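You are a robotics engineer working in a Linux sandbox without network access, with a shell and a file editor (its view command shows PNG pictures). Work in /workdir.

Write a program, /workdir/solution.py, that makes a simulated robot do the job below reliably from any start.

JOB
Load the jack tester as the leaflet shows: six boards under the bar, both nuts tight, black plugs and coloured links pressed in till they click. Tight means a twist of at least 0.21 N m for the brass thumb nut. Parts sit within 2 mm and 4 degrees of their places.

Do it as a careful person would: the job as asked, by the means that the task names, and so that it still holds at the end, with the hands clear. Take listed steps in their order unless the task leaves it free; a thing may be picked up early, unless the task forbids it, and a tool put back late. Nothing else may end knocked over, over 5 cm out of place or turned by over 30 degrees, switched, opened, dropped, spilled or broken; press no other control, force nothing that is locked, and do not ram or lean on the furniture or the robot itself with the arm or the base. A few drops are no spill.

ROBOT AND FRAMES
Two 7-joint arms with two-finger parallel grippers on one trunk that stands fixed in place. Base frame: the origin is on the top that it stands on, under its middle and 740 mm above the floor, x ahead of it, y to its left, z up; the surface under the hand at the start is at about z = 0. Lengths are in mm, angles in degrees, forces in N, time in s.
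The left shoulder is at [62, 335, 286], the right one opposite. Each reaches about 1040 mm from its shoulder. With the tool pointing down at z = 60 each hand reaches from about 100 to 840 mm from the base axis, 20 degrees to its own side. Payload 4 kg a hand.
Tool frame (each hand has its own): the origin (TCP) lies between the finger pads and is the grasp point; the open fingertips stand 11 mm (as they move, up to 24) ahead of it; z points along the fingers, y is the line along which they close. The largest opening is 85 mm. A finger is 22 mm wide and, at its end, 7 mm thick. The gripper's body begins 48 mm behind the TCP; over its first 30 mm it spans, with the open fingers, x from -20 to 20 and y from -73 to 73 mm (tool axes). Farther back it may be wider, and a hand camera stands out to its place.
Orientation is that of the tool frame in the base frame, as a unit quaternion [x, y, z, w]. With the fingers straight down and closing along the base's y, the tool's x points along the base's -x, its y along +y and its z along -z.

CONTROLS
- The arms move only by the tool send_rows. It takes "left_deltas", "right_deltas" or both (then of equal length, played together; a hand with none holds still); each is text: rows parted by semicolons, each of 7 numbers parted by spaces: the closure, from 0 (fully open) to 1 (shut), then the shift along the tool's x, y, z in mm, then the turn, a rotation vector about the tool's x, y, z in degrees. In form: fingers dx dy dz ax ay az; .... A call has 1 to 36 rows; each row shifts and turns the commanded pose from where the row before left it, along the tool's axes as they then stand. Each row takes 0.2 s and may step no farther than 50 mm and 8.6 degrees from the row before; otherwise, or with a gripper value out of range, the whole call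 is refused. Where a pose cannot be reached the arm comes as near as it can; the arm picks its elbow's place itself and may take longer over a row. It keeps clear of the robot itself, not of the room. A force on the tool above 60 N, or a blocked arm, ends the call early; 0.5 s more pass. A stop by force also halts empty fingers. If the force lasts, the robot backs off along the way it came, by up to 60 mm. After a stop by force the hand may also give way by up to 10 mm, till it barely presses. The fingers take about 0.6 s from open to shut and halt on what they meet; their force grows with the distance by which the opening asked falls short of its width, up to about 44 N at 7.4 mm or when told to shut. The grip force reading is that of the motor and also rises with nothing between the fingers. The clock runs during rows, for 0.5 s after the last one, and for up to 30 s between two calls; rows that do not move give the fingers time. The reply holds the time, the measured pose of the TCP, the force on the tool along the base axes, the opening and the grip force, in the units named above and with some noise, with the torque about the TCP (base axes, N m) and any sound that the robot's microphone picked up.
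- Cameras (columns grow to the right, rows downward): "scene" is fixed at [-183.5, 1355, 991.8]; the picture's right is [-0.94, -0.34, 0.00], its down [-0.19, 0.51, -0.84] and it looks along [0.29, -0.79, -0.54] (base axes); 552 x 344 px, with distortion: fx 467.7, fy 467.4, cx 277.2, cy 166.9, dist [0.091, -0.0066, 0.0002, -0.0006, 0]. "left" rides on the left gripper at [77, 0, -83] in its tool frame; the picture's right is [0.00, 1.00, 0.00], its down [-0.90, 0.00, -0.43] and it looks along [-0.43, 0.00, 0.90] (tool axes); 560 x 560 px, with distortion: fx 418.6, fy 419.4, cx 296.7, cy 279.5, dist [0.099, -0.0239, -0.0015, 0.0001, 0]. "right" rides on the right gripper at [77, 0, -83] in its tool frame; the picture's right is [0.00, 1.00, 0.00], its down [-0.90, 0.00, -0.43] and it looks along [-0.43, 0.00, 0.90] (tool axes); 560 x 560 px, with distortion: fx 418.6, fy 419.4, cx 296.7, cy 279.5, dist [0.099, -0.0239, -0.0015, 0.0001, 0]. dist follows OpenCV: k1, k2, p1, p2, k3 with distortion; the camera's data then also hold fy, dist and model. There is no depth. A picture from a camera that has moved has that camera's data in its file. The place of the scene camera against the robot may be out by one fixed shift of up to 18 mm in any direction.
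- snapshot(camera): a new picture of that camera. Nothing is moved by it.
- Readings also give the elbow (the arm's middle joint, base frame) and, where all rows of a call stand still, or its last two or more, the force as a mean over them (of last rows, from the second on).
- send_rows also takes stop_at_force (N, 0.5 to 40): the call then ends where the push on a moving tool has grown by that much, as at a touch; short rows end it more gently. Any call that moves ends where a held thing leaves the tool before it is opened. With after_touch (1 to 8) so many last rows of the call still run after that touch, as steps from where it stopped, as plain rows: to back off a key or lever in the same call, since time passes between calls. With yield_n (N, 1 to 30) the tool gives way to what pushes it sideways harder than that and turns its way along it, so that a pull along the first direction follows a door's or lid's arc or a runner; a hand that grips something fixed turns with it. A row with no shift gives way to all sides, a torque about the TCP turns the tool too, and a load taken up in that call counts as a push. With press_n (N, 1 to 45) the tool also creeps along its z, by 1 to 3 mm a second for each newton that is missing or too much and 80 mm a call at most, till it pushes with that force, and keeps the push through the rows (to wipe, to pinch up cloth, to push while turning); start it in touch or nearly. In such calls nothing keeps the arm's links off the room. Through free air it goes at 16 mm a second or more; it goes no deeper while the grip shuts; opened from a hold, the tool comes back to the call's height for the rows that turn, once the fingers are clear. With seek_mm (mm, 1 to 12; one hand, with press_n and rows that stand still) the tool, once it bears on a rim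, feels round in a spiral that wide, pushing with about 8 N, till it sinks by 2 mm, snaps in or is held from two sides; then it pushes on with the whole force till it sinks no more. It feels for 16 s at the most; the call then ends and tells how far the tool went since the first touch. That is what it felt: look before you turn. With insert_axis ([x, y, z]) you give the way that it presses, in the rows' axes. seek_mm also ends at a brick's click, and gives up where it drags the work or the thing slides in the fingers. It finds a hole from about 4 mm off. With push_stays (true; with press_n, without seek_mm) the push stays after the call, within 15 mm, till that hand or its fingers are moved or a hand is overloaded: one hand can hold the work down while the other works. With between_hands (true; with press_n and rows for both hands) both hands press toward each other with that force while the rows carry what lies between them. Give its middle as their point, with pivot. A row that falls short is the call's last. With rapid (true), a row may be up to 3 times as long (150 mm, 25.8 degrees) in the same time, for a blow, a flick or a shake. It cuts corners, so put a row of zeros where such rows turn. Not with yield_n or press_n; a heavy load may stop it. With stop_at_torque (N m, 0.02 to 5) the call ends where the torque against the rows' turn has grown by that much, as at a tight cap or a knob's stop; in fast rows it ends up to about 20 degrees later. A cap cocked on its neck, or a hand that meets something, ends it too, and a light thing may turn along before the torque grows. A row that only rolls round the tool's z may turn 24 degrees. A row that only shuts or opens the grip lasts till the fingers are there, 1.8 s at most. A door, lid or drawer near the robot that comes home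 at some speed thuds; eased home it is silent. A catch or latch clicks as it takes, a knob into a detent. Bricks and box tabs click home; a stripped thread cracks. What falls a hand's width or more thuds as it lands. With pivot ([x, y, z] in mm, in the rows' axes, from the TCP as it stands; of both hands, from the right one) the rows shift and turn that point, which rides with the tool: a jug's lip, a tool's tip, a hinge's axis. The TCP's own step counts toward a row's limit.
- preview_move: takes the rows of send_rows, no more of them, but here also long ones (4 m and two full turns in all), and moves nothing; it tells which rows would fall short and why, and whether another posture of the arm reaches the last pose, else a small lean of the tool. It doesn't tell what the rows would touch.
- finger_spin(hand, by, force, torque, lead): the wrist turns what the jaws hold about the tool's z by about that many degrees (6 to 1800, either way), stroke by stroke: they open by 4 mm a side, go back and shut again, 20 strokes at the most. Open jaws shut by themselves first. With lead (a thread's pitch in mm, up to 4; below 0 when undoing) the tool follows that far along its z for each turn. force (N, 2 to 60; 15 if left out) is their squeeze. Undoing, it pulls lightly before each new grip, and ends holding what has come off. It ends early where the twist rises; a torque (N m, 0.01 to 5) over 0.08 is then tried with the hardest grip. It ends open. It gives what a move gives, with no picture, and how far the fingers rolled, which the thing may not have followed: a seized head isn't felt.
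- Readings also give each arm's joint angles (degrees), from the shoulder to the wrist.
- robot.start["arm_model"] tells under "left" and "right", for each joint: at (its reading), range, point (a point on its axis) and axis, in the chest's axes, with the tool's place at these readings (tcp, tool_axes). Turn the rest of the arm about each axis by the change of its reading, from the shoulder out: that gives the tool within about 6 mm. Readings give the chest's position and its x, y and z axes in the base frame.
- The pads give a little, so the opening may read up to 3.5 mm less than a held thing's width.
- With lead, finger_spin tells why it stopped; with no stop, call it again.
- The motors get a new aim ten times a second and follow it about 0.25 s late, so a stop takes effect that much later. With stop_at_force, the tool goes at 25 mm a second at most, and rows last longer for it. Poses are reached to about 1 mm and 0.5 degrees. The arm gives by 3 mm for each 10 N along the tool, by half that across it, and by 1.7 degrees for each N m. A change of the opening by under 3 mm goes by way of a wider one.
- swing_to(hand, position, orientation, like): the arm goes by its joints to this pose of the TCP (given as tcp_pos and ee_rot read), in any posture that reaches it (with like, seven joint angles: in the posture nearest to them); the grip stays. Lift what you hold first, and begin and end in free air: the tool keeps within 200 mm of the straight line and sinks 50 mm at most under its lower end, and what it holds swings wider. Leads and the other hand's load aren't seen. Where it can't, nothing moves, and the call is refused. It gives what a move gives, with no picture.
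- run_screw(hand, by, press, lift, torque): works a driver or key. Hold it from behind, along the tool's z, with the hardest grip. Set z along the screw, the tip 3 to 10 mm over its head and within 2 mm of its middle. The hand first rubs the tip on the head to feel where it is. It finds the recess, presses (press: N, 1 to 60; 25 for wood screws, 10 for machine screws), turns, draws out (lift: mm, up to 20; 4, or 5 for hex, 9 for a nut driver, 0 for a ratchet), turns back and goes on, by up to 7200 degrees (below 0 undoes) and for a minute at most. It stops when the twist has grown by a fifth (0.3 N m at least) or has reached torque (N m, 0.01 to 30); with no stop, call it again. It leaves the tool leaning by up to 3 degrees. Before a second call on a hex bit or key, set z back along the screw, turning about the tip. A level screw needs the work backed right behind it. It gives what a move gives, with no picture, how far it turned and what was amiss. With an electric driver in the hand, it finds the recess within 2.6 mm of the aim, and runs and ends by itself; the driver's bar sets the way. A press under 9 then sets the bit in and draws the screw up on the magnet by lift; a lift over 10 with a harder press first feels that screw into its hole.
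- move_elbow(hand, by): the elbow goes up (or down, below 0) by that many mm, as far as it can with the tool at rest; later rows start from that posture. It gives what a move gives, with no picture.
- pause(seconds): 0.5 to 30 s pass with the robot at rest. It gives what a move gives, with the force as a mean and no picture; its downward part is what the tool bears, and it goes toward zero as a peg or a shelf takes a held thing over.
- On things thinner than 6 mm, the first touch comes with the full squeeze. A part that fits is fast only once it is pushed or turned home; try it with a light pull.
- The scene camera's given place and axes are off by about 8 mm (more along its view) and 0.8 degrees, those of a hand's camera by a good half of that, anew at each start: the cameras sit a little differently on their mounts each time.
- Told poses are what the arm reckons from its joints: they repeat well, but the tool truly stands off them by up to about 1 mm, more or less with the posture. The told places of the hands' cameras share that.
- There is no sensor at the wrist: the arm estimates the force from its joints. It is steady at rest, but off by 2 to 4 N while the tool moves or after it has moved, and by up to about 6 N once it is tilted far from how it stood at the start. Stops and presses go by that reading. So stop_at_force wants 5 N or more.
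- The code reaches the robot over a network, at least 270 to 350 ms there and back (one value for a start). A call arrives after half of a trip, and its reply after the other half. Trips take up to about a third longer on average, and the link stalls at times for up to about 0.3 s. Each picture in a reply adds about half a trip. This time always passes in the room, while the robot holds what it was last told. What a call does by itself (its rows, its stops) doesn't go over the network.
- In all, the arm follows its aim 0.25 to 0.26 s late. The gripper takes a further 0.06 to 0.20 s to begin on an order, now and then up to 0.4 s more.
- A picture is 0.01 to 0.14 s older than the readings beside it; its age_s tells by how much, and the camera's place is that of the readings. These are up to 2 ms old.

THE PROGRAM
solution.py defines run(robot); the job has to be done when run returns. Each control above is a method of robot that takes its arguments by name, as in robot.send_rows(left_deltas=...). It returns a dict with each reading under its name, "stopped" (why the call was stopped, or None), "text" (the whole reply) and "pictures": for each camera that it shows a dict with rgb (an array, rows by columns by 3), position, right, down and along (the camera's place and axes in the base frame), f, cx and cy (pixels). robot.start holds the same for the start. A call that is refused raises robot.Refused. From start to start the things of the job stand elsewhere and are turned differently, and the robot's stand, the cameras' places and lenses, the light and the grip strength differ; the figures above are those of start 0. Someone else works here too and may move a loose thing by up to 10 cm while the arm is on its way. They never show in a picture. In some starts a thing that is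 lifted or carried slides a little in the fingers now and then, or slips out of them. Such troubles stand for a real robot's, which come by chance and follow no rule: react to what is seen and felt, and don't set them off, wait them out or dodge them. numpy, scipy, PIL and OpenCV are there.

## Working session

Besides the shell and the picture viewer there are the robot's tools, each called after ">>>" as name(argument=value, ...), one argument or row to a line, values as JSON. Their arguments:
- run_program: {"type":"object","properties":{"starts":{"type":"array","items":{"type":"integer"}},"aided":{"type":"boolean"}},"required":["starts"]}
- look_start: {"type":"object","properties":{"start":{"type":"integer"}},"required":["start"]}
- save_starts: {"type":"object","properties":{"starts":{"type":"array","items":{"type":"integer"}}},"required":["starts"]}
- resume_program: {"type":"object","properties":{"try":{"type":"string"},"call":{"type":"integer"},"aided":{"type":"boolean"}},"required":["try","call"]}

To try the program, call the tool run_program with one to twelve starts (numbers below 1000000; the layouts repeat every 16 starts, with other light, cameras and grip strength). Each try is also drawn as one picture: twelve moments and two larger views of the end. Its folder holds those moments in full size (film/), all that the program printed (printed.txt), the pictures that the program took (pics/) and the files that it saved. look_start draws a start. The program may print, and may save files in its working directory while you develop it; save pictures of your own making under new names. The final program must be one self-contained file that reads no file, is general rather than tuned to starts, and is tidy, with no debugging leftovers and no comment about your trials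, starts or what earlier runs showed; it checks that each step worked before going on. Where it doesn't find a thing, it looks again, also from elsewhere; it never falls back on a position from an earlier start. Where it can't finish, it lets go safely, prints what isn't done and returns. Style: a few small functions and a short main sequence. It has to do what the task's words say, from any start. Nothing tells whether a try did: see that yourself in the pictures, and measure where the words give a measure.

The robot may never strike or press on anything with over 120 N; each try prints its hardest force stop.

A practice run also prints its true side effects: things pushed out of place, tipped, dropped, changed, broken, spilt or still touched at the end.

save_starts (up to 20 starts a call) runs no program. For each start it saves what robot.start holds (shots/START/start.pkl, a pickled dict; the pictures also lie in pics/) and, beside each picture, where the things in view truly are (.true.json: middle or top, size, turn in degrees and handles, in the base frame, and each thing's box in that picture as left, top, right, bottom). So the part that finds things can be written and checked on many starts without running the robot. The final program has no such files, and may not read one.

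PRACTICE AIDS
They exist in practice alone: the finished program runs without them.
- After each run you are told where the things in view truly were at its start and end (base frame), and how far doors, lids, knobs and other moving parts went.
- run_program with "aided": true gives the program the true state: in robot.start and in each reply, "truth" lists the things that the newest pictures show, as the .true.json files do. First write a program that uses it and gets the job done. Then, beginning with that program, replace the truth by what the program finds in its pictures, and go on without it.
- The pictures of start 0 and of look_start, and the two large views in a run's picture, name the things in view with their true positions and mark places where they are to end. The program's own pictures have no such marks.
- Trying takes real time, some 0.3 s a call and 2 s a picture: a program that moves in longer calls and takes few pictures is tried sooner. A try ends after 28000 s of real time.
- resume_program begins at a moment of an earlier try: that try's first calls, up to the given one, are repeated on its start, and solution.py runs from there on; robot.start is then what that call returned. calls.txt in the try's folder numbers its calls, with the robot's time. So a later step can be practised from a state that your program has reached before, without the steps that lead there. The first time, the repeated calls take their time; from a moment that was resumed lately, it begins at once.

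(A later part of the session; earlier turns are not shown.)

```bash
cd /workdir && ls dev dev/src 2>/dev/null && wc -l dev/src/*
```

```text
dev:
__pycache__
ba0.py
base.py
both.sh
build.sh
cal.pkl
cal2.pkl
core.py
data.py
ed.py
harness.py
hooks.py
kin.py
limit
meas.py
mo.py
mont.py
nt.sh
pr.sh
src
t_a.py
t_cal.py
t_cal2.py
t_close.py
t_cmd.py
t_col.py
t_dim.py
t_fing.py
t_hard.py
t_ih.py
t_leaf.py
t_low.py
t_mast.py
t_ml.py
t_plan.py
t_r2.py
t_room.py
t_route.py
t_show.py
t_spot.py
t_vis.py
t_why.py
tr.sh
two.sh
x_e.py
x_exp.py
x_log.py
x_phys.py
x_survey.py

dev/src:
10_geometry.py
20_models.py
30_arm.py
40_view.py
45_fit.py
50_parts.py
60_cell.py
65_look.py
70_plan.py
80_handle.py
90_job.py
  193 dev/src/10_geometry.py
   83 dev/src/20_models.py
  272 dev/src/30_arm.py
   98 dev/src/40_view.py
  119 dev/src/45_fit.py
  324 dev/src/50_parts.py
  141 dev/src/60_cell.py
  142 dev/src/65_look.py
  241 dev/src/70_plan.py
  166 dev/src/80_handle.py
  114 dev/src/90_job.py
 1893 total
```

```bash
cd /workdir/dev && cat src/10_geometry* src/20_models* src/30_arm*
```

```text
"""Load the jack tester: six boards, the clamp bar, two thumb nuts, six test plugs, three links.

The hand cameras are calibrated on the tester. Parts are found by fitting their shapes to the
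pictures, and every grip is planned against a model of the bench. Lengths are in mm, angles in
degrees, forces in N. A frame is a 4 x 4 matrix; most helpers also take stacks of frames.
"""
import re
from contextlib import suppress
from dataclasses import dataclass, field, replace
from functools import cached_property, lru_cache
from itertools import combinations, islice, product

import cv2
import numpy as np
from numpy.linalg import inv, norm
from scipy.sparse.csgraph import dijkstra
from scipy.spatial import ConvexHull
from scipy.spatial.transform import Rotation

X, Y, Z = np.eye(3)


class Setback(Exception):
    """A step did not work out."""


class NoWay(Setback):
    """An arm cannot get to where it should go."""


# ---------------------------------------------------------------- geometry

def frame(at=(0, 0, 0), turn=(0, 0, 0)):
    """The frame at a place, turned by a rotation vector."""
    at, turn = np.broadcast_arrays(np.asarray(at, float), np.asarray(turn, float))
    T = np.tile(np.eye(4), at.shape[:-1] + (1, 1))
    axes = Rotation.from_rotvec(np.radians(turn).reshape(-1, 3)).as_matrix()
    T[..., :3, :3], T[..., :3, 3] = axes.reshape(at.shape + (3,)), at
    return T


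def turned(axis, angle):
    return frame(turn=np.multiply.outer(angle, axis))


ROLLS, HALF_TURN = turned(Z, np.arange(0, 360, 15)), turned(Z, np.array([0, 180]))


def moved(T, shift=(0, 0, 0), turn=(0, 0, 0)):
    """T shifted, and turned about its own origin, along the outer axes."""
    return frame(T[..., :3, 3] + shift, turn) @ frame(-T[..., :3, 3]) @ T


def offset(A, B):
    """The shift and the turn that take A to B, as moved() wants them."""
    turn = Rotation.from_matrix(B[:3, :3] @ A[:3, :3].T).as_rotvec(degrees=True)
    return B[:3, 3] - A[:3, 3], turn


def combined(*stacks):
    """Every product of one frame from each stack."""
    result = np.eye(4)[None]
    for stack in stacks:
        result = (result[:, None] @ np.reshape(stack, (-1, 4, 4))).reshape(-1, 4, 4)
    return result


def carry(T, points):
    """Points given in the frame T, in outer coordinates."""
    return points @ np.swapaxes(T[..., :3, :3], -1, -2) + T[..., None, :3, 3]


def unit(vector):
    return vector / np.maximum(norm(vector, axis=-1, keepdims=True), 1e-9)


def angle_between(a, b):
    return np.degrees(np.arccos(np.clip(np.sum(unit(a) * unit(b), -1), -1, 1)))


class Solid:
    """A convex body of one colour."""

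    def __init__(self, points, colour=None, planes=None):
        self.points, self.colour = np.asarray(points, float), colour
        if planes is None:
            planes = np.unique(ConvexHull(self.points).equations.round(5), axis=0)
        self.planes = planes
        self.low, self.high = self.points.min(0), self.points.max(0)

    def at(self, T):
        return Solid(carry(T, self.points), self.colour, self.planes @ inv(T))

    def distance(self, points):
        return (points @ self.planes[:, :3].T + self.planes[:, 3]).max(-1)


def placed(solids, T):
    return [solid.at(T) for solid in solids]


def prism(corners, z, colour=None):
    return Solid([(x, y, height) for x, y in corners for height in z], colour)


def box(x, y, z, colour=None):
    return prism(product(x, y), z, colour)


def circle(x, y, radius, corners=20):
    angles = np.arange(corners) * 2 * np.pi / corners
    return np.c_[x + radius * np.cos(angles), y + radius * np.sin(angles)]


def rounded_box(x, y, radius, z, colour=None):
    middles = product((x[0] + radius, x[1] - radius), (y[0] + radius, y[1] - radius))
    return prism(np.vstack([circle(*middle, radius, 12) for middle in middles]), z, colour)


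def lathed(x, y, profile, colour=None):
    """An upright round body from (radius, height) pairs."""
    corners = 20 if max(profile)[0] > 3 else 12
    return Solid([(*p, z) for radius, z in profile for p in circle(x, y, radius, corners)], colour)


def post(x, y, radius, z, colour=None):
    return lathed(x, y, [(radius, height) for height in z], colour)


def capsule(a, b, radius):
    ball = 1.08 * radius * unit(np.array([p for p in product((-1, 0, 1), repeat=3) if any(p)]))
    return Solid(np.vstack([ball + a, ball + b]))


def lattice(x, y, z, step):
    """Points that cover the faces of a box."""
    ticks = [np.linspace(a, b, int(np.ceil(abs(b - a) / step)) + 1) for a, b in (x, y, z)]
    points = np.array(list(product(*ticks)))
    return points[((points == points[0]) | (points == points[-1])).any(1)]


def clearance(points, solids, radii=0.0, enough=20.0):
    """For each set of points (or balls) the gap to the nearest solid, at most `enough`."""
    flat = points.reshape(-1, 3)
    radii = np.broadcast_to(radii, points.shape[:-1]).ravel()
    gaps = np.full(len(flat), float(enough))
    if len(flat):
        reach = radii + enough
        low, high = (flat - reach[:, None]).T.copy(), (flat + reach[:, None]).T.copy()
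        least, most = low.min(1), high.max(1)
        for solid in solids:
            if (solid.low > most).any() or (solid.high < least).any():
                continue
            near = np.flatnonzero((low[2] < solid.high[2]) & (low[1] < solid.high[1]) & (high[1] > solid.low[1]))
            near = near[(low[0, near] < solid.high[0]) & (high[0, near] > solid.low[0])]
            gaps[near] = np.minimum(gaps[near], solid.distance(flat[near]) - radii[near])
    return gaps.reshape(points.shape[:-1]).min(-1)


def first_hits(eye, points, solids):
    """Where each ray from the eye enters each solid: 1 is at its point, inf is a miss."""
    planes = np.vstack([solid.planes for solid in solids]).astype(np.float32)
    starts = np.cumsum([0] + [len(solid.planes) for solid in solids[:-1]])
    rate = planes[:, :3] @ (points - eye).T.astype(np.float32)
    rate[rate == 0] = 1e-9
    cut = -(planes[:, :3] @ eye + planes[:, 3]).astype(np.float32)[:, None] / rate
    ends = list(starts[1:]) + [len(planes)]
    entering, leaving = np.where(rate < 0, cut, 0), np.where(rate > 0, cut, np.inf)
    enter = np.array([entering[a:b].max(0) for a, b in zip(starts, ends)])
    leave = np.array([leaving[a:b].min(0) for a, b in zip(starts, ends)])
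    return np.where(enter < leave, enter, np.inf).T


def hidden(eye, points, solids):
    """Which points lie behind a solid, seen from the eye."""
    if not len(points):
        return np.zeros(0, bool)
    middle, spread = (points.min(0) + points.max(0)) / 2, np.ptp(points, axis=0) / 2
    cuts = (np.array([(solid.low - spread, solid.high + spread) for solid in solids]) - eye) / (middle - eye + 1e-9)
    crossed = np.maximum(cuts.min(1).max(1), 0) < np.minimum(cuts.max(1).min(1), 1)
    near = [solid for solid, on_the_way in zip(solids, crossed) if on_the_way]
    return first_hits(eye, points, near or solids[:1]).min(1) < 1 - 3 / norm(points - eye, axis=1)


def directions(count):
    """Unit vectors spread evenly over the sphere."""
    z, angle = 1 - (2 * np.arange(count) + 1) / count, np.arange(count) * np.pi * (3 - 5 ** 0.5)
    return np.c_[np.sqrt(1 - z * z) * np.cos(angle), np.sqrt(1 - z * z) * np.sin(angle), z]


def upright(up):
    """The least turn that takes a vector to the vertical."""
    return frame(turn=unit(np.cross(up, Z) + 1e-7 * X) * angle_between(up, Z)[..., None])
# ---------------------------------------------------------------- shapes of the parts and the station
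# The tester's frame lies on the bench under its middle, with x toward the link sockets.

DECK, DECK_TINT = 36.0, (0.95, 1, 1.03)
JACK_X, JACK_YS, STUD_YS = -18.0, (100, 60, 20, -20, -60, -100), (142, -142)
SOCKET_X, SOCKET_YS = 45.0, {"blue": -90, "yellow": 0, "red": 90}
STUD_TOP, THREAD_PITCH = 64.0, 1.25
CASE, TRAY = box((-75, 75), (-160, 160), (0, DECK)), box((-94, 104), (-323, -198), (0, 17))
TRAY_HOLES = np.array(list(product((-65, -23, 17, 36), (-298.5, -258.5, -218.5), [17])))


def board_shape():
    corners = [(-6, -22), (15, -22), (15, 22), (-15, 22), (-15, -13)]
    return [prism(corners, (0.1, 1.5)), prism(corners, (1.5, 1.6), "white"), prism(corners, (0, 0.1), "white"),
            post(0, 8, 9, (1.6, 10), "black"),
            box((-13.3, -8), (3, 13), (1.6, 6.5), "black"),
            box((8, 13.3), (5, 11), (1.6, 5.5), "black"),
            lathed(0, 8, [(5.5, 10), (5.5, 18), (4.5, 18.8)], "pin")]


def bar_shape():
    holes = [(x, 6.3) for x in JACK_YS] + [(x, 4.6) for x in STUD_YS]
    return [rounded_box((-156, 156), (-13, 13), 3, (-3.8, 3.8))] + [
        solid for side in (1, -1) for solid in
        [rounded_box((-156, 156), (-13, 13), 3, (3.8 * side, 4 * side), "steel")]
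        + [post(x, 0, radius, (4 * side, 4.05 * side), "hole") for x, radius in holes]]


def nut_shape():
    return [post(0, 0, 13.8, (-2.5, 7.5), "brass"), post(0, 0, 8, (-7.5, -2.5), "brass")] + [
        post(0, 0, 4.15, (7.5 * side, 7.55 * side), "hole") for side in (1, -1)]


def plug_shape():
    return [lathed(0, 0, [(6.4, -3), (6.4, 19.6), (4.8, 21.3)], "black"),
            post(0, 0, 6.5, (-8, -3), "pin"),
            lathed(0, 0, [(0.7, -21.5), (1.75, -19.5), (1.75, -8)], "brass")]


def link_shape(colour):
    return [rounded_box((-16.5, 16.5), (-6.5, 6.5), 4, (-4.5, 19.3), colour)] + [
        lathed(x, 0, [(1, -19.5), (1.7, -18), (1.7, -4.5)], "pin") for x in (-9.5, 9.5)]


def nest_shape():
    """The orange frame with its pockets, and the sockets: what the tester is located by."""
    z = (DECK + 0.3, DECK + 2.3)
    ribs = [(-126.3, -115.4), (115.4, 126.3)] + [(y + 15.4, y + 24.6) for y in JACK_YS[1:]]
    solids = [box(x, (-126.3, 126.3), z, "orange") for x in ((-57.3, -48.4), (-3.6, 5.3))]
    solids += [box((-50, 0), y, z, "orange") for y in ribs]
    solids += [prism([(-50, y + 4.6), (-50, y + 17), (-37.6, y + 17)], z, "orange") for y in JACK_YS]
    return solids + [post(SOCKET_X, y + side, 7.5, (DECK + 1.6, DECK + 2), colour)
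                     for colour, y in SOCKET_YS.items() for side in (-9.5, 9.5)]


def fixture_shapes():
    """The tester and the holders that are screwed down round it."""
    solids = [CASE, TRAY, box((-94, 104), (195, 320), (0, 6)), box((117, 163), (-147, 147), (0, 5)),
              box((-84, 84), (-546, -367), (0, 12))]
    solids += [box((123, 157), (y - 5, y + 5), (5, 17)) for y in (-121, 121)]
    solids += [post(77, y, 3.5, (17, 26)) for y in (-234, -286)]
    for y in STUD_YS:
        solids += [post(JACK_X, y, 9, (DECK, DECK + 10)), post(JACK_X, y, 4, (DECK + 10, STUD_TOP))]
    return solids


def easel(x, y):
    """The room taken by a leaflet that leans back from a foot line at x."""
    return Solid([(x + back, side, z) for side in y for back, z in ((-4, 0), (131, 274), (200, 274), (200, 0))])


def neighbour_shapes():
    """The walls, and the other kits on both sides, all to be left alone."""
    solids = [post(x, y, 8, (12, top)) for x, top in ((55, 22), (0, 22), (-55, 38)) for y in (-392, -434, -476, -518)]
    return solids + [box((-4, 14), (-392, -366), (12, 24)), post(0, -518, 10, (12, 36)),
                     box((112, 178), (-664, -496), (0, 36)), box((-74, 26), (-782, -576), (0, 24)),
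                     box((-90, 180), (-1050, -690), (0, 60)),
                     box((-200, 440), (630, 1500), (0, 170)), easel(150, (630, 1500)),
                     box((435, 600), (-1500, 1500), (0, 1500)), box((-900, 600), (-1500, -1290), (0, 1500))]


BENCH = box((-900, 1500), (-2000, 2000), (-50, 0))
MAST = [post(0, 0, 48, (0, 62)), box((-110, 64), (-28, 34), (55, 92)), capsule((0, 0, 90), (-150, 0, 760), 28)]
# ---------------------------------------------------------------- the arms

OPEN = 85.0
CAMERA = frame((77, 0, -83), (0, -25.45, 0)) @ turned(Z, 90)
SWIVELS = np.repeat([0, -25, 25, -50, 50, -80, 80], 2)
FLIPS = np.tile([1, -1], len(SWIVELS) // 2)


def tip_reach(gap):
    """How far the fingertips stand ahead of the TCP at an opening."""
    return np.sqrt(57.15 ** 2 - (gap / 2 - 6) ** 2) - 32.9


def closure(gap):
    return float(np.interp(gap, (0, 8.4, 17.2, 30, 42, 64.4, 85), (1, 0.9, 0.8, 0.65, 0.5, 0.25, 0)))


def finger_boxes(gap):
    """Pad, backing and knuckle of each finger as (x, y, z) ranges in the tool frame."""
    half, tip = gap / 2, tip_reach(gap)
    one = [((-11, 11), (half, half + 7), (tip - 38, tip)),
           ((-8, 8), (half + 7, half + 13.5), (tip - 38, tip - 4)),
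           ((-19, 19), (half, half + 13), (tip - 52, tip - 38)),
           ((-14, 14), (half + 13, half + 31), (tip - 54, tip - 42))]
    return [(x, (side * y[0], side * y[1]), z) for side in (1, -1) for x, y, z in one]


def pad_shape():
    """The rubber pads of the open fingers."""
    corners = [(x * side, z) for side in (1, -1) for x, z in ((11, -26.8), (11, 9.6), (9.6, 11))]
    return [Solid([(x, side * y, z) for x, z in corners for y in (42.6, 44)], "black") for side in (1, -1)]


@lru_cache(maxsize=None)
def finger_solids(gap):
    half, tip = gap / 2, tip_reach(gap)
    linkage = [(half, tip - 45), (half + 32, tip - 45), (68, -70), (66, -92), (6, -92)]
    return [box(*ranges) for ranges in finger_boxes(gap)] + [
        Solid([(x, side * y, z) for x in (-20, 20) for y, z in linkage]) for side in (1, -1)]


@lru_cache(maxsize=None)
def hand_balls(gap):
    """Middles and radii of balls that cover the gripper and its camera."""
    fingers = np.vstack([lattice(*ranges, step) for ranges, step in zip(finger_boxes(gap), 2 * (4.5, 6.5, 13, 13))])
    groups = [(fingers, 0),
              (lattice((-9, 9), (-56 - gap / 10, 56 + gap / 10), (-80, -59), 19), 13),
              (lattice((72, 91), (-7, 7), (-106, -91), 20), 13),
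              (lattice((-48, -38), (-14, 14), (-110, -91), 20), 13),
              (lattice((50, 72), (-36, 36), (-156, -154), 24), 20),
              (np.outer((-118, -145, -175), Z), 43)]
    return (np.vstack([points for points, _ in groups]),
            np.concatenate([np.full(len(points), float(radius)) for points, radius in groups]))


def hand_clearance(tools, gap, solids, enough=20.0):
    points, radii = hand_balls(round(gap))
    return clearance(carry(tools, points), solids, radii, enough)


def plane_turn(angle, i, j):
    """Rotation matrices that turn axis i toward axis j by angles in radians."""
    R = np.tile(np.eye(3), np.shape(angle) + (1, 1))
    R[..., i, i] = R[..., j, j] = np.cos(angle)
    R[..., j, i] = np.sin(angle)
    R[..., i, j] = -R[..., j, i]
    return R


def roll_and_bend(roll, bend):
    return plane_turn(roll, 0, 1) @ plane_turn(bend, 2, 0)


class Chain:
    """Kinematics of one arm, whose joints roll and bend in turn."""
    RADII = np.array([52, 52, 52, 55, 48, 46, 46, 48, 45, 44])

    def __init__(self, model, chest):
        points = np.array(model["point"] + [model["tcp"]]) + chest
        axes, tool = unit(np.array(model["axis"])), np.array(model["tool_axes"]).T
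        for n, reading in enumerate(model["at"]):
            back = turned(axes[n], -reading)[:3, :3]
            points[n + 1:] = (points[n + 1:] - points[n]) @ back.T + points[n]
            axes[n + 1:], tool = axes[n + 1:] @ back.T, back @ tool
        self.signs, self.limits, self.tool_axes = np.sign(axes.sum(1)), np.array(model["range"]), tool.round()
        self.shoulder = np.r_[points[0, :2], points[1, 2]]
        self.upper = np.array([0, points[2, 1] - points[0, 1], points[3, 2] - points[1, 2]])
        self.fore = np.array([0, points[5, 1] - points[2, 1], points[5, 2] - points[3, 2]])
        self.hand = points[7, 2] - points[5, 2]

    def forward(self, joints):
        """The tool frame, the elbow and the wrist."""
        t = np.moveaxis(np.radians(joints * self.signs), -1, 0)
        upper = roll_and_bend(t[0], t[1])
        fore = upper @ roll_and_bend(t[2], t[3])
        elbow = self.shoulder + upper @ self.upper
        wrist = elbow + fore @ self.fore
        tool = np.tile(np.eye(4), t.shape[1:] + (1, 1))
        tool[..., :3, :3] = fore @ roll_and_bend(t[4], t[5]) @ plane_turn(t[6], 0, 1) @ self.tool_axes
        tool[..., :3, 3] = wrist + tool[..., :3, 2] * self.hand
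        return tool, elbow, wrist

    def inverse(self, tool, swivel=SWIVELS, flip=FLIPS):
        """Joint angles for each swivel of the upper arm and flip of the wrist; NaN out of reach."""
        tool = tool[..., None, :, :]
        w = tool[..., :3, 3] - tool[..., :3, 2] * self.hand - self.shoulder
        (_, ay, az), (_, by, bz) = self.upper, self.fore
        t3 = np.radians(swivel) * self.signs[2]
        cos3, sin3 = np.cos(t3), np.sin(t3)
        rest = (np.sum(w * w, -1) - self.upper @ self.upper - self.fore @ self.fore) / 2 - ay * by * cos3
        with np.errstate(invalid="ignore"):
            t4 = np.arctan2(ay * sin3, az) + np.arccos(rest / (bz * np.hypot(az, ay * sin3)))
            vx, vy = bz * np.sin(t4) * cos3 - by * sin3, ay + by * cos3 + bz * np.sin(t4) * sin3
            out = np.sqrt(w[..., 0] ** 2 + w[..., 1] ** 2 - vy ** 2)
        t2 = np.arctan2(out, w[..., 2]) - np.arctan2(vx, az + bz * np.cos(t4))
        t1 = np.arctan2(w[..., 1], w[..., 0]) - np.arctan2(vy, out)
        t3 = np.broadcast_to(t3, t4.shape)
        M = np.swapaxes(roll_and_bend(t1, t2) @ roll_and_bend(t3, t4), -1, -2) @ tool[..., :3, :3] @ self.tool_axes.T
        t5 = np.arctan2(flip * M[..., 1, 2], flip * M[..., 0, 2])
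        t6 = flip * np.arccos(np.clip(M[..., 2, 2], -1, 1))
        t7 = np.arctan2(flip * M[..., 2, 1], -flip * M[..., 2, 0])
        return (np.degrees(np.stack([t1, t2, t3, t4, t5, t6, t7], -1)) * self.signs + 180) % 360 - 180

    def like(self, joints, tool):
        """Joint angles for another tool frame in the same kind of posture."""
        flip = 1 if joints[5] * self.signs[5] >= 0 else -1
        return self.inverse(tool, joints[2:3], np.array([flip]))[..., 0, :]

    def strain(self, joints):
        """A cost for awkward postures, infinite beyond the joints' ranges."""
        room = np.nan_to_num(np.minimum(joints - self.limits[:, 0], self.limits[:, 1] - joints), nan=-1)
        cost = np.maximum(0, 1 - room / (15, 15, 15, 6, 20, 12, 20)).sum(-1) * 2 + np.abs(joints[..., 2]) / 60
        cost += np.clip(1 - joints[..., 5] * self.signs[5] / 15, 0, 1) + np.maximum(0, 3 - joints[..., 3] / 12)
        return np.where(room.min(-1) > 1, cost, np.inf)

    def stroke_strain(self, start, end):
        """Postures at the start of a short straight stroke, and the cost of making it in each."""
        first, last = self.inverse(start), self.inverse(end)
        jump = np.nan_to_num(np.abs(first - last).max(-1))
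        cost = np.maximum(self.strain(first), self.strain(last)) + jump / 60
        return first, np.where(jump < 70, cost, np.inf)

    def balls(self, joints):
        """Middles of balls, with RADII, that cover the arm from mid upper arm to the gripper."""
        tool, elbow, wrist = self.forward(joints)
        middles = [self.shoulder + (elbow - self.shoulder) * k for k in (0.4, 0.6, 0.8, 1)]
        middles += [elbow + (wrist - elbow) * k for k in (0.25, 0.5, 0.75, 1)]
        return np.stack(middles + [wrist + tool[..., :3, 2] * k for k in (50, 100)], -2)


def rows_along(path, fingers):
    """Rows that lead from each frame of a path to the next."""
    steps = inv(path[:-1]) @ path[1:]
    turns = Rotation.from_matrix(steps[:, :3, :3]).as_rotvec(degrees=True)
    return np.c_[np.full(len(steps), fingers), steps[:, :3, 3], turns]


def straight(start, end, step):
    shift, turn = offset(start, end)
    count = int(max(norm(shift) / step, norm(turn) / 8.4)) + 1
    share = np.linspace(0, 1, count + 1)[:, None]
    return moved(start, share * shift, share * turn)


class Arm:
    """One arm with its gripper and camera."""

    def __init__(self, robot, side, readings):
        self.robot, self.side, self.readings = robot, side, readings
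        self.chain = Chain(robot.start["arm_model"][side], robot.start["chest position"])
        x, y, z = self.chain.shoulder
        self.column = [post(x, y, 48, (0, 170)), box((x - 58, x), (y - 25, y + 25), (0, 100)),
                       capsule((x, y, 220), (x, y, z), 66)]
        self.parked = np.array([np.sign(y) * 80, -3, 0, 112, 0, 71, 0]) * self.chain.signs
        self.mount, self.correction, self.gains = CAMERA, np.eye(4), np.float32((0.97, 1, 0.92))
        self.fingers = 0.0
        self.load, self.sounds = None, []

    def read(self, name):
        return np.array(self.readings[f"{self.side}_{name}"], float)

    @property
    def tool(self):
        return self.correction @ self.told

    @property
    def told(self):
        return frame(self.read("tcp_pos"), Rotation.from_quat(self.read("ee_rot")).as_rotvec(degrees=True))

    @property
    def joints(self):
        return self.read("joint angles")

    @property
    def gap(self):
        return float(np.clip(self.read("finger_gap"), 0, OPEN))

    def solids(self, joints):
        tool, elbow, wrist = self.chain.forward(joints)
        return [capsule(self.chain.shoulder, elbow, 58), capsule(elbow, wrist, 56),
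                capsule(wrist, tool[:3, 3] - 100 * tool[:3, 2], 48),
                box((-58, 102), (-48, 48), (-170, -80)).at(tool), box((-21, 21), (-75, 75), (-95, 25)).at(tool)]

    def silhouette(self):
        return self.solids(self.joints)[:-1] + placed(finger_solids(round(self.gap)), self.tool)

    def call(self, control, **arguments):
        try:
            reply = getattr(self.robot, control)(**arguments)
        except self.robot.Refused as refusal:
            raise NoWay(f"{control} was refused: {refusal}") from refusal
        self.readings.update(reply)
        self.sounds += [reply["heard"]] if reply.get("heard") else []
        if self.load:
            part, width = self.load.part, self.load.hold.width
            part.pose = self.tool @ self.load.in_hand
            if self.gap < min(width - 4, 9):
                self.load = None
                raise Setback(f"the {part.kind.name} slipped out of the fingers")
        return reply

    def play(self, rows, **options):
        for first in range(0, len(rows), 36):
            text = "; ".join(" ".join(f"{value:.4f}" for value in row) for row in rows[first:first + 36])
            reply = self.call("send_rows", **{f"{self.side}_deltas": text}, **options)
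            if reply["stopped"]:
                break
        return reply

    def still(self, count):
        return np.tile([self.fingers, 0, 0, 0, 0, 0, 0], (count, 1))

    def glide(self, *goals, step=30.0, settle=1, **options):
        """Go straight from frame to frame."""
        starts = (self.tool,) + goals[:-1]
        rows = [rows_along(straight(a, b, step), self.fingers) for a, b in zip(starts, goals)]
        return self.play(np.vstack(rows + [self.still(settle)]), **options)

    def shift(self, by, **options):
        return self.glide(moved(self.tool, by), **options)

    def press(self, way, force, rows, **options):
        return self.play(self.still(rows), press_n=force, insert_axis=(way @ self.tool[:3, :3]).tolist(), **options)

    def line_up(self, goal):
        """Come as near to a frame close by as the play in the joints allows."""
        for gain in (1, 0.7, 0.6, 0.5, 0.5):
            shift, turn = offset(self.tool, goal)
            if norm(shift * (1, 1, 0.4)) < 0.35 and norm(turn) < 0.4:
                break
            self.glide(moved(self.tool, gain * shift, gain * turn), step=12, settle=2)

    def set_gap(self, gap):
        self.fingers = closure(gap)
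        return self.play(self.still(1))

    def is_at(self, tool, within=6.0):
        shift, turn = offset(self.tool, tool)
        return norm(shift) < within and norm(turn) < 2.5

    def swing(self, goal):
        """Go to a posture with all joints turning evenly."""
        change = np.abs(goal - self.joints)
        for joints in np.linspace(self.joints, goal, int(max(change[0] / 70, change[:6].max() / 110)) + 2)[1:]:
            tool = self.chain.forward(joints)[0]
            if change[:6].max() < 15 and change[6] < 60:
                reply = self.glide(tool, step=20)
            else:
                reply = self.call("swing_to", hand=self.side, position=tool[:3, 3].tolist(), like=joints.tolist(),
                                  orientation=Rotation.from_matrix(tool[:3, :3]).as_quat().tolist())
            if reply["stopped"] or not self.is_at(tool):
                raise Setback(f"the {self.side} arm did not arrive: {reply['stopped']}")
```

```bash
cd /workdir/dev && cat src/40_view* src/45_fit* 
```

```text
# ---------------------------------------------------------------- pictures

ANY = (-9, 9)
PALETTE = {  # the mix of red, green and blue that it stands out by; ranges of redness, blueness and brightness
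    "white": ((1.8, 0, 0), (-0.12, 0.1), (-0.15, 0.1), (0.25, 9)),
    "paper": ((1, 0, 0), (-0.02, 0.15), (-0.25, -0.07), (-0.4, 9)),
    "steel": ((1, 0, 0), (-0.15, 0.1), (-0.15, 0.1), (-0.3, 9)),
    "pin": ((1, 0, 0), (-0.25, 0.3), (-0.9, 0.1), (-0.9, 9)),
    "black": ((0, -0.5, -0.5), (-0.15, 0.2), (-0.2, 0.2), (-9, -0.35)),
    "hole": ((-1, 0, 0), ANY, ANY, (-9, 0)),
    "brass": ((1, 0, -1), (-0.1, 0.35), (-1.1, -0.2), ANY),
    "yellow": ((1, 0, -1), (-0.1, 0.25), (-9, -0.2), ANY),
    "orange": ((0, 0, -1), (0.15, 0.9), (-9, -0.15), ANY),
    "red": ((1, -1, 0), (0.4, 9), (-0.2, 0.15), ANY),
    "blue": ((0, -1.5, 1.5), ANY, (0.28, 9), ANY)}
COLOURS = list(PALETTE)
CHANNELS = np.array([entry[0] for entry in PALETTE.values()], np.float32)
RANGES = np.array([entry[1:] for entry in PALETTE.values()], np.float32)


def ramp(value, low, high):
    return np.clip((value - low) / (high - low), 0, 1)


class View:
    """A hand camera's picture, with where it was taken from."""

    def __init__(self, picture, tool, arm, gap, blockers):
        self.rgb, self.arm = cv2.GaussianBlur(picture["rgb"], (0, 0), 0.6), arm
        self.brightness = float(np.percentile(self.rgb[::4, ::4, 1], 55))
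        self.matrix = np.array([[picture["f"], 0, picture["cx"]],
                                [0, picture.get("fy", picture["f"]), picture["cy"]], [0, 0, 1]])
        self.lens = np.array(picture.get("dist", np.zeros(5)), float)
        axes = np.array([picture["right"], picture["down"], picture["along"]]).T
        self.told = frame(tool[:3, 3], Rotation.from_matrix(axes @ CAMERA[:3, :3].T).as_rotvec(degrees=True))
        self.blockers = blockers + placed(finger_solids(round(gap)), self.tool)

    @property
    def tool(self):
        return self.arm.correction @ self.told

    @property
    def camera(self):
        return self.tool @ self.arm.mount

    @property
    def eye(self):
        return self.camera[:3, 3]

    def project(self, points, pose=np.eye(4)):
        """The pixels of points that are given in the frame `pose`."""
        x, y, depth = np.moveaxis(carry((inv(self.camera) @ pose).astype(points.dtype), points), -1, 0)
        x, y = x / np.maximum(depth, 5), y / np.maximum(depth, 5)
        k1, k2, p1, p2, k3 = self.lens.tolist()
        (fx, _, cx), (_, fy, cy), _ = self.matrix.tolist()
        r2 = np.minimum(x * x + y * y, 1.3)
        swell = 1 + r2 * (k1 + r2 * (k2 + r2 * k3)) + 2 * (p1 * y + p2 * x)
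        return np.stack([(x * swell + p2 * r2) * fx + cx, (y * swell + p1 * r2) * fy + cy], -1)

    def on_level(self, pixels, height):
        """The points at a height that these pixels show."""
        flat = cv2.undistortPoints(np.reshape(pixels, (-1, 1, 2)).astype(float), self.matrix, self.lens)[:, 0]
        return self.slid(carry(self.camera, np.c_[flat, np.ones(len(flat))]), height)

    def slid(self, points, height):
        """Points moved along their lines of sight to a height."""
        eye = self.eye
        return eye + (points - eye) * ((height - eye[2]) / np.minimum(points[..., 2] - eye[2], -0.02))[..., None]

    def shows(self, points, cover=()):
        """Which points are in the picture and not behind anything."""
        pixels = self.project(points)
        framed = ((pixels >= 3) & (pixels < np.array(self.rgb.shape[1::-1]) - 3)).all(-1)
        return framed & ~hidden(self.eye, points, self.blockers + list(cover))

    def scale(self, point):
        """Pixels per mm at a point."""
        camera = self.camera
        return self.matrix[0, 0] / max((point - camera[:3, 3]) @ camera[:3, 2], 20)

    def merit(self, point):
        """How well the picture can show a point: near is good, and from straight above there is glare."""
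        return self.scale(point) * (0.5 + ramp(angle_between(self.eye - point, Z), 10, 25))

    def sample(self, pixels):
        """The colours at these pixels, without the camera's cast."""
        flat = pixels.reshape(-1, pixels.shape[-2], 2).astype(np.float32)
        values = cv2.remap(self.rgb, flat, None, cv2.INTER_LINEAR, borderValue=(0, 255, 0))
        return values.reshape(pixels.shape[:-1] + (3,)) * self.arm.gains

    def likeness(self, samples, colours):
        """How well samples fit colours of the palette, from 0 to 1."""
        red, green, blue = np.moveaxis(np.log(samples + 6), -1, 0)
        traits = red - green, blue - green, green - float(np.log(self.brightness + 6))
        off = np.float32(0)
        for n, (trait, soft) in enumerate(zip(traits, (0.15, 0.13, 0.45))):
            off = np.maximum(off, np.maximum(RANGES[:, n, 0][colours] - trait, trait - RANGES[:, n, 1][colours]) / soft)
        return 1 - np.minimum(off, 1)
# ---------------------------------------------------------------- fitting shapes to pictures

def rim(solid, eye, spacing):
    """Points on the outline of one solid as the eye sees it, and the outward normals there."""
    rays = solid.points - eye
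    ahead = unit(rays.mean(0))
    across = np.linalg.svd(ahead[None])[2][1:]
    loop = cv2.convexHull((rays @ across.T / (rays @ ahead)[:, None]).astype(np.float32), returnPoints=False)[:, 0]
    corners, sides = rays[loop], rays[np.roll(loop, -1)] - rays[loop]
    normals = np.cross(sides, unit(corners + sides / 2))
    run = np.r_[0, np.cumsum(norm(normals, axis=1))]
    count = max(6, round(run[-1] / spacing))
    share, n = np.modf(np.interp((np.arange(count) + 0.5) * run[-1] / count, run, np.arange(len(run))))
    n = n.astype(int)
    return eye + corners[n] + share[:, None] * sides[n], unit(normals[n]) * -np.sign(normals[n] @ ahead)[:, None]


def outline(solids, eye, spacing, margin=0.6):
    """Points, outward normals and inner colours of the colour borders that the eye sees on a body."""
    rims = {n: rim(solid, eye, spacing) for n, solid in enumerate(solids) if solid.colour}
    points, normals = (np.vstack(arrays) for arrays in zip(*rims.values()))
    owners = np.repeat(list(rims), [len(points) for points, _ in rims.values()])
    hits = first_hits(eye, np.vstack([points + step * normals for step in (-margin, 0.05, margin)]), solids)
    inner, beside, outer = np.where(np.isfinite(hits.min(1)), hits.argmin(1), -1).reshape(3, -1)
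    colours = np.array([COLOURS.index(solid.colour) if solid.colour else -1 for solid in solids] + [-1])
    keep = (inner == owners) & (colours[beside] != colours[owners]) & (colours[outer] != colours[owners])
    return points[keep], normals[keep], colours[owners[keep]]


def spacing_for(solids):
    return 0.5 + norm(solids[0].high - solids[0].low) / 60


def seen_outline(view, solids, pose, cover):
    """The part of a body's outline that the picture shows, and its share of the whole."""
    points, normals, colours = outline(solids, carry(inv(pose), view.eye[None])[0], spacing_for(solids))
    keep = view.shows(carry(pose, np.vstack([points + normals, points - normals])), cover).reshape(2, -1).all(0)
    return points[keep], normals[keep], colours[keep], keep.sum() / max(len(keep), 1)


def find_edges(view, points, normals, colours, reach):
    """How far along each normal the picture shows that colour's border, and how clearly (0 to 1)."""
    pixels = view.project(points)
    across = view.project(points + normals) - pixels
    scale = norm(across, axis=1)
    steps = np.arange(-2 * reach - 3, 2 * reach + 4) / 2
    profile = view.sample(pixels[:, None] + steps[:, None] * unit(across)[:, None])
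    signal = np.einsum("nsc,nc->ns", profile, CHANNELS[colours])
    drop, steps = signal[:, :-4] - signal[:, 4:], steps[3:-3]
    before, here, after = drop[:, :-2], drop[:, 1:-1], drop[:, 2:]
    strength = here / (profile[:, 3:-3].mean(-1) + 15) * ((here >= before) & (here > after))
    pick = np.arange(len(points)), (np.sqrt(np.maximum(strength - 0.05, 0)) * np.exp(-0.7 * (steps / reach) ** 2)).argmax(1)
    fine = 0.25 * (after - before)[pick] / np.maximum((2 * here - before - after)[pick], 1e-6)
    return (steps[pick[1]] + fine.clip(-0.25, 0.25)), scale, ramp(strength[pick], 0.05, 0.2)


def levers(points, normals, origin):
    """How far points move along their normals for each mm of shift and each degree of turn about the origin."""
    return np.c_[normals, np.radians(np.cross(points - origin, normals))]


def edge_equations(view, border, pose, reach):
    """Weighted points, normals and misses of an outline against the picture."""
    points, normals = carry(pose, border[0]), border[1] @ pose[:3, :3].T
    miss, scale, clarity = find_edges(view, points, normals, border[2], reach)
    weight = np.sqrt(clarity / (1 + (miss / (0.25 * reach)) ** 2))
    return points, normals * (scale * weight)[:, None], miss * weight


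def calibrate(arm, views, tester):
    """Fit the camera's mount to the nest and the open fingers; returns where this arm finds the tester."""
    nest, pads, start = nest_shape(), pad_shape(), tester
    for reach in (30, 30, 20, 12, 8, 6, 5, 5, 3, 3, 2, 2):
        slack = np.array([30, 30, 0.01 if reach > 3 else 1, 0.03, 0.03, 5, 4, 4, 6, 0.4, 0.4, 0.4])
        rows = [np.diag(1 / slack)]
        misses = [np.concatenate(offset(tester, start) + offset(np.eye(4), inv(arm.mount) @ CAMERA)) / slack]
        for view, on_bench in product(views, (1, 0) if reach < 6 else (1,)):
            border = seen_outline(view, nest, tester, []) if on_bench else outline(pads, arm.mount[:3, 3], 1)
            points, normals, miss = edge_equations(view, border, tester if on_bench else view.tool, reach)
            local = carry(inv(view.camera), points), normals @ view.camera[:3, :3]
            trust = 0.25 if on_bench else 1
            rows.append(trust * np.c_[on_bench * levers(points, normals, tester[:3, 3]), -levers(*local, 0)])
            misses.append(trust * miss)
        step = np.linalg.lstsq(np.vstack(rows), np.concatenate(misses), rcond=None)[0]
        tester, arm.mount = moved(tester, step[:3], step[3:6]), arm.mount @ frame(step[6:9], step[9:])
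    spots = carry(tester, lattice((15, 30), (-100, 100), (DECK, DECK), 5))
    deck = np.vstack([view.sample(view.project(spots))[view.shows(spots)] for view in views])
    deck = deck[deck[:, 1] <= np.median(deck[:, 1])]
    arm.gains = (arm.gains * DECK_TINT / np.median(deck / deck[:, 1:2], 0)).astype(np.float32)
    return tester


def fit(solids, pose, views, cover, slack=(20, 20, 5, 15, 15, 30), axes=np.eye(3), reach=3.0):
    """Move a body onto its edges in the pictures. Slack is how far it may shift and turn about these axes."""
    start, stiffness = pose, np.kron(np.eye(2), axes.T) / np.array(slack)[:, None]
    for n, span in enumerate((reach, reach, reach / 2, 1, 0.7)):
        if n % 2 == 0:
            borders = [(view, seen_outline(view, solids, pose, cover)) for view in views]
        rows, misses = [stiffness], [stiffness @ np.concatenate(offset(pose, start))]
        for view, border in borders:
            if len(border[0]):
                points, normals, miss = edge_equations(view, border, pose, max(2, round(span * view.scale(pose[:3, 3]))))
                rows.append(0.5 * levers(points, normals, pose[:3, 3]))
                misses.append(0.5 * miss)
        step = np.linalg.lstsq(np.vstack(rows), np.concatenate(misses), rcond=None)[0]
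        pose = moved(pose, step[:3], step[3:])
    return pose


def agreement(solids, pose, view, cover):
    """How many mm of a body's outline the picture bears out, how many are in sight, and what share of all that is."""
    points, normals, colours, visible = seen_outline(view, solids, pose, cover)
    if not len(points):
        return 0.0, 0.0, 0.0
    points, normals = carry(pose, points), normals @ pose[:3, :3].T
    miss, scale, clarity = find_edges(view, points, normals, colours, max(2, round(view.scale(pose[:3, 3]))))
    close = ramp(np.abs(miss) / np.maximum(1, 0.5 * scale), 2, 0.6)
    like = view.likeness(view.sample(view.project(points - 1.3 * normals)), colours)
    return np.sum(clarity * close * like) * spacing_for(solids), len(points) * spacing_for(solids), visible
```

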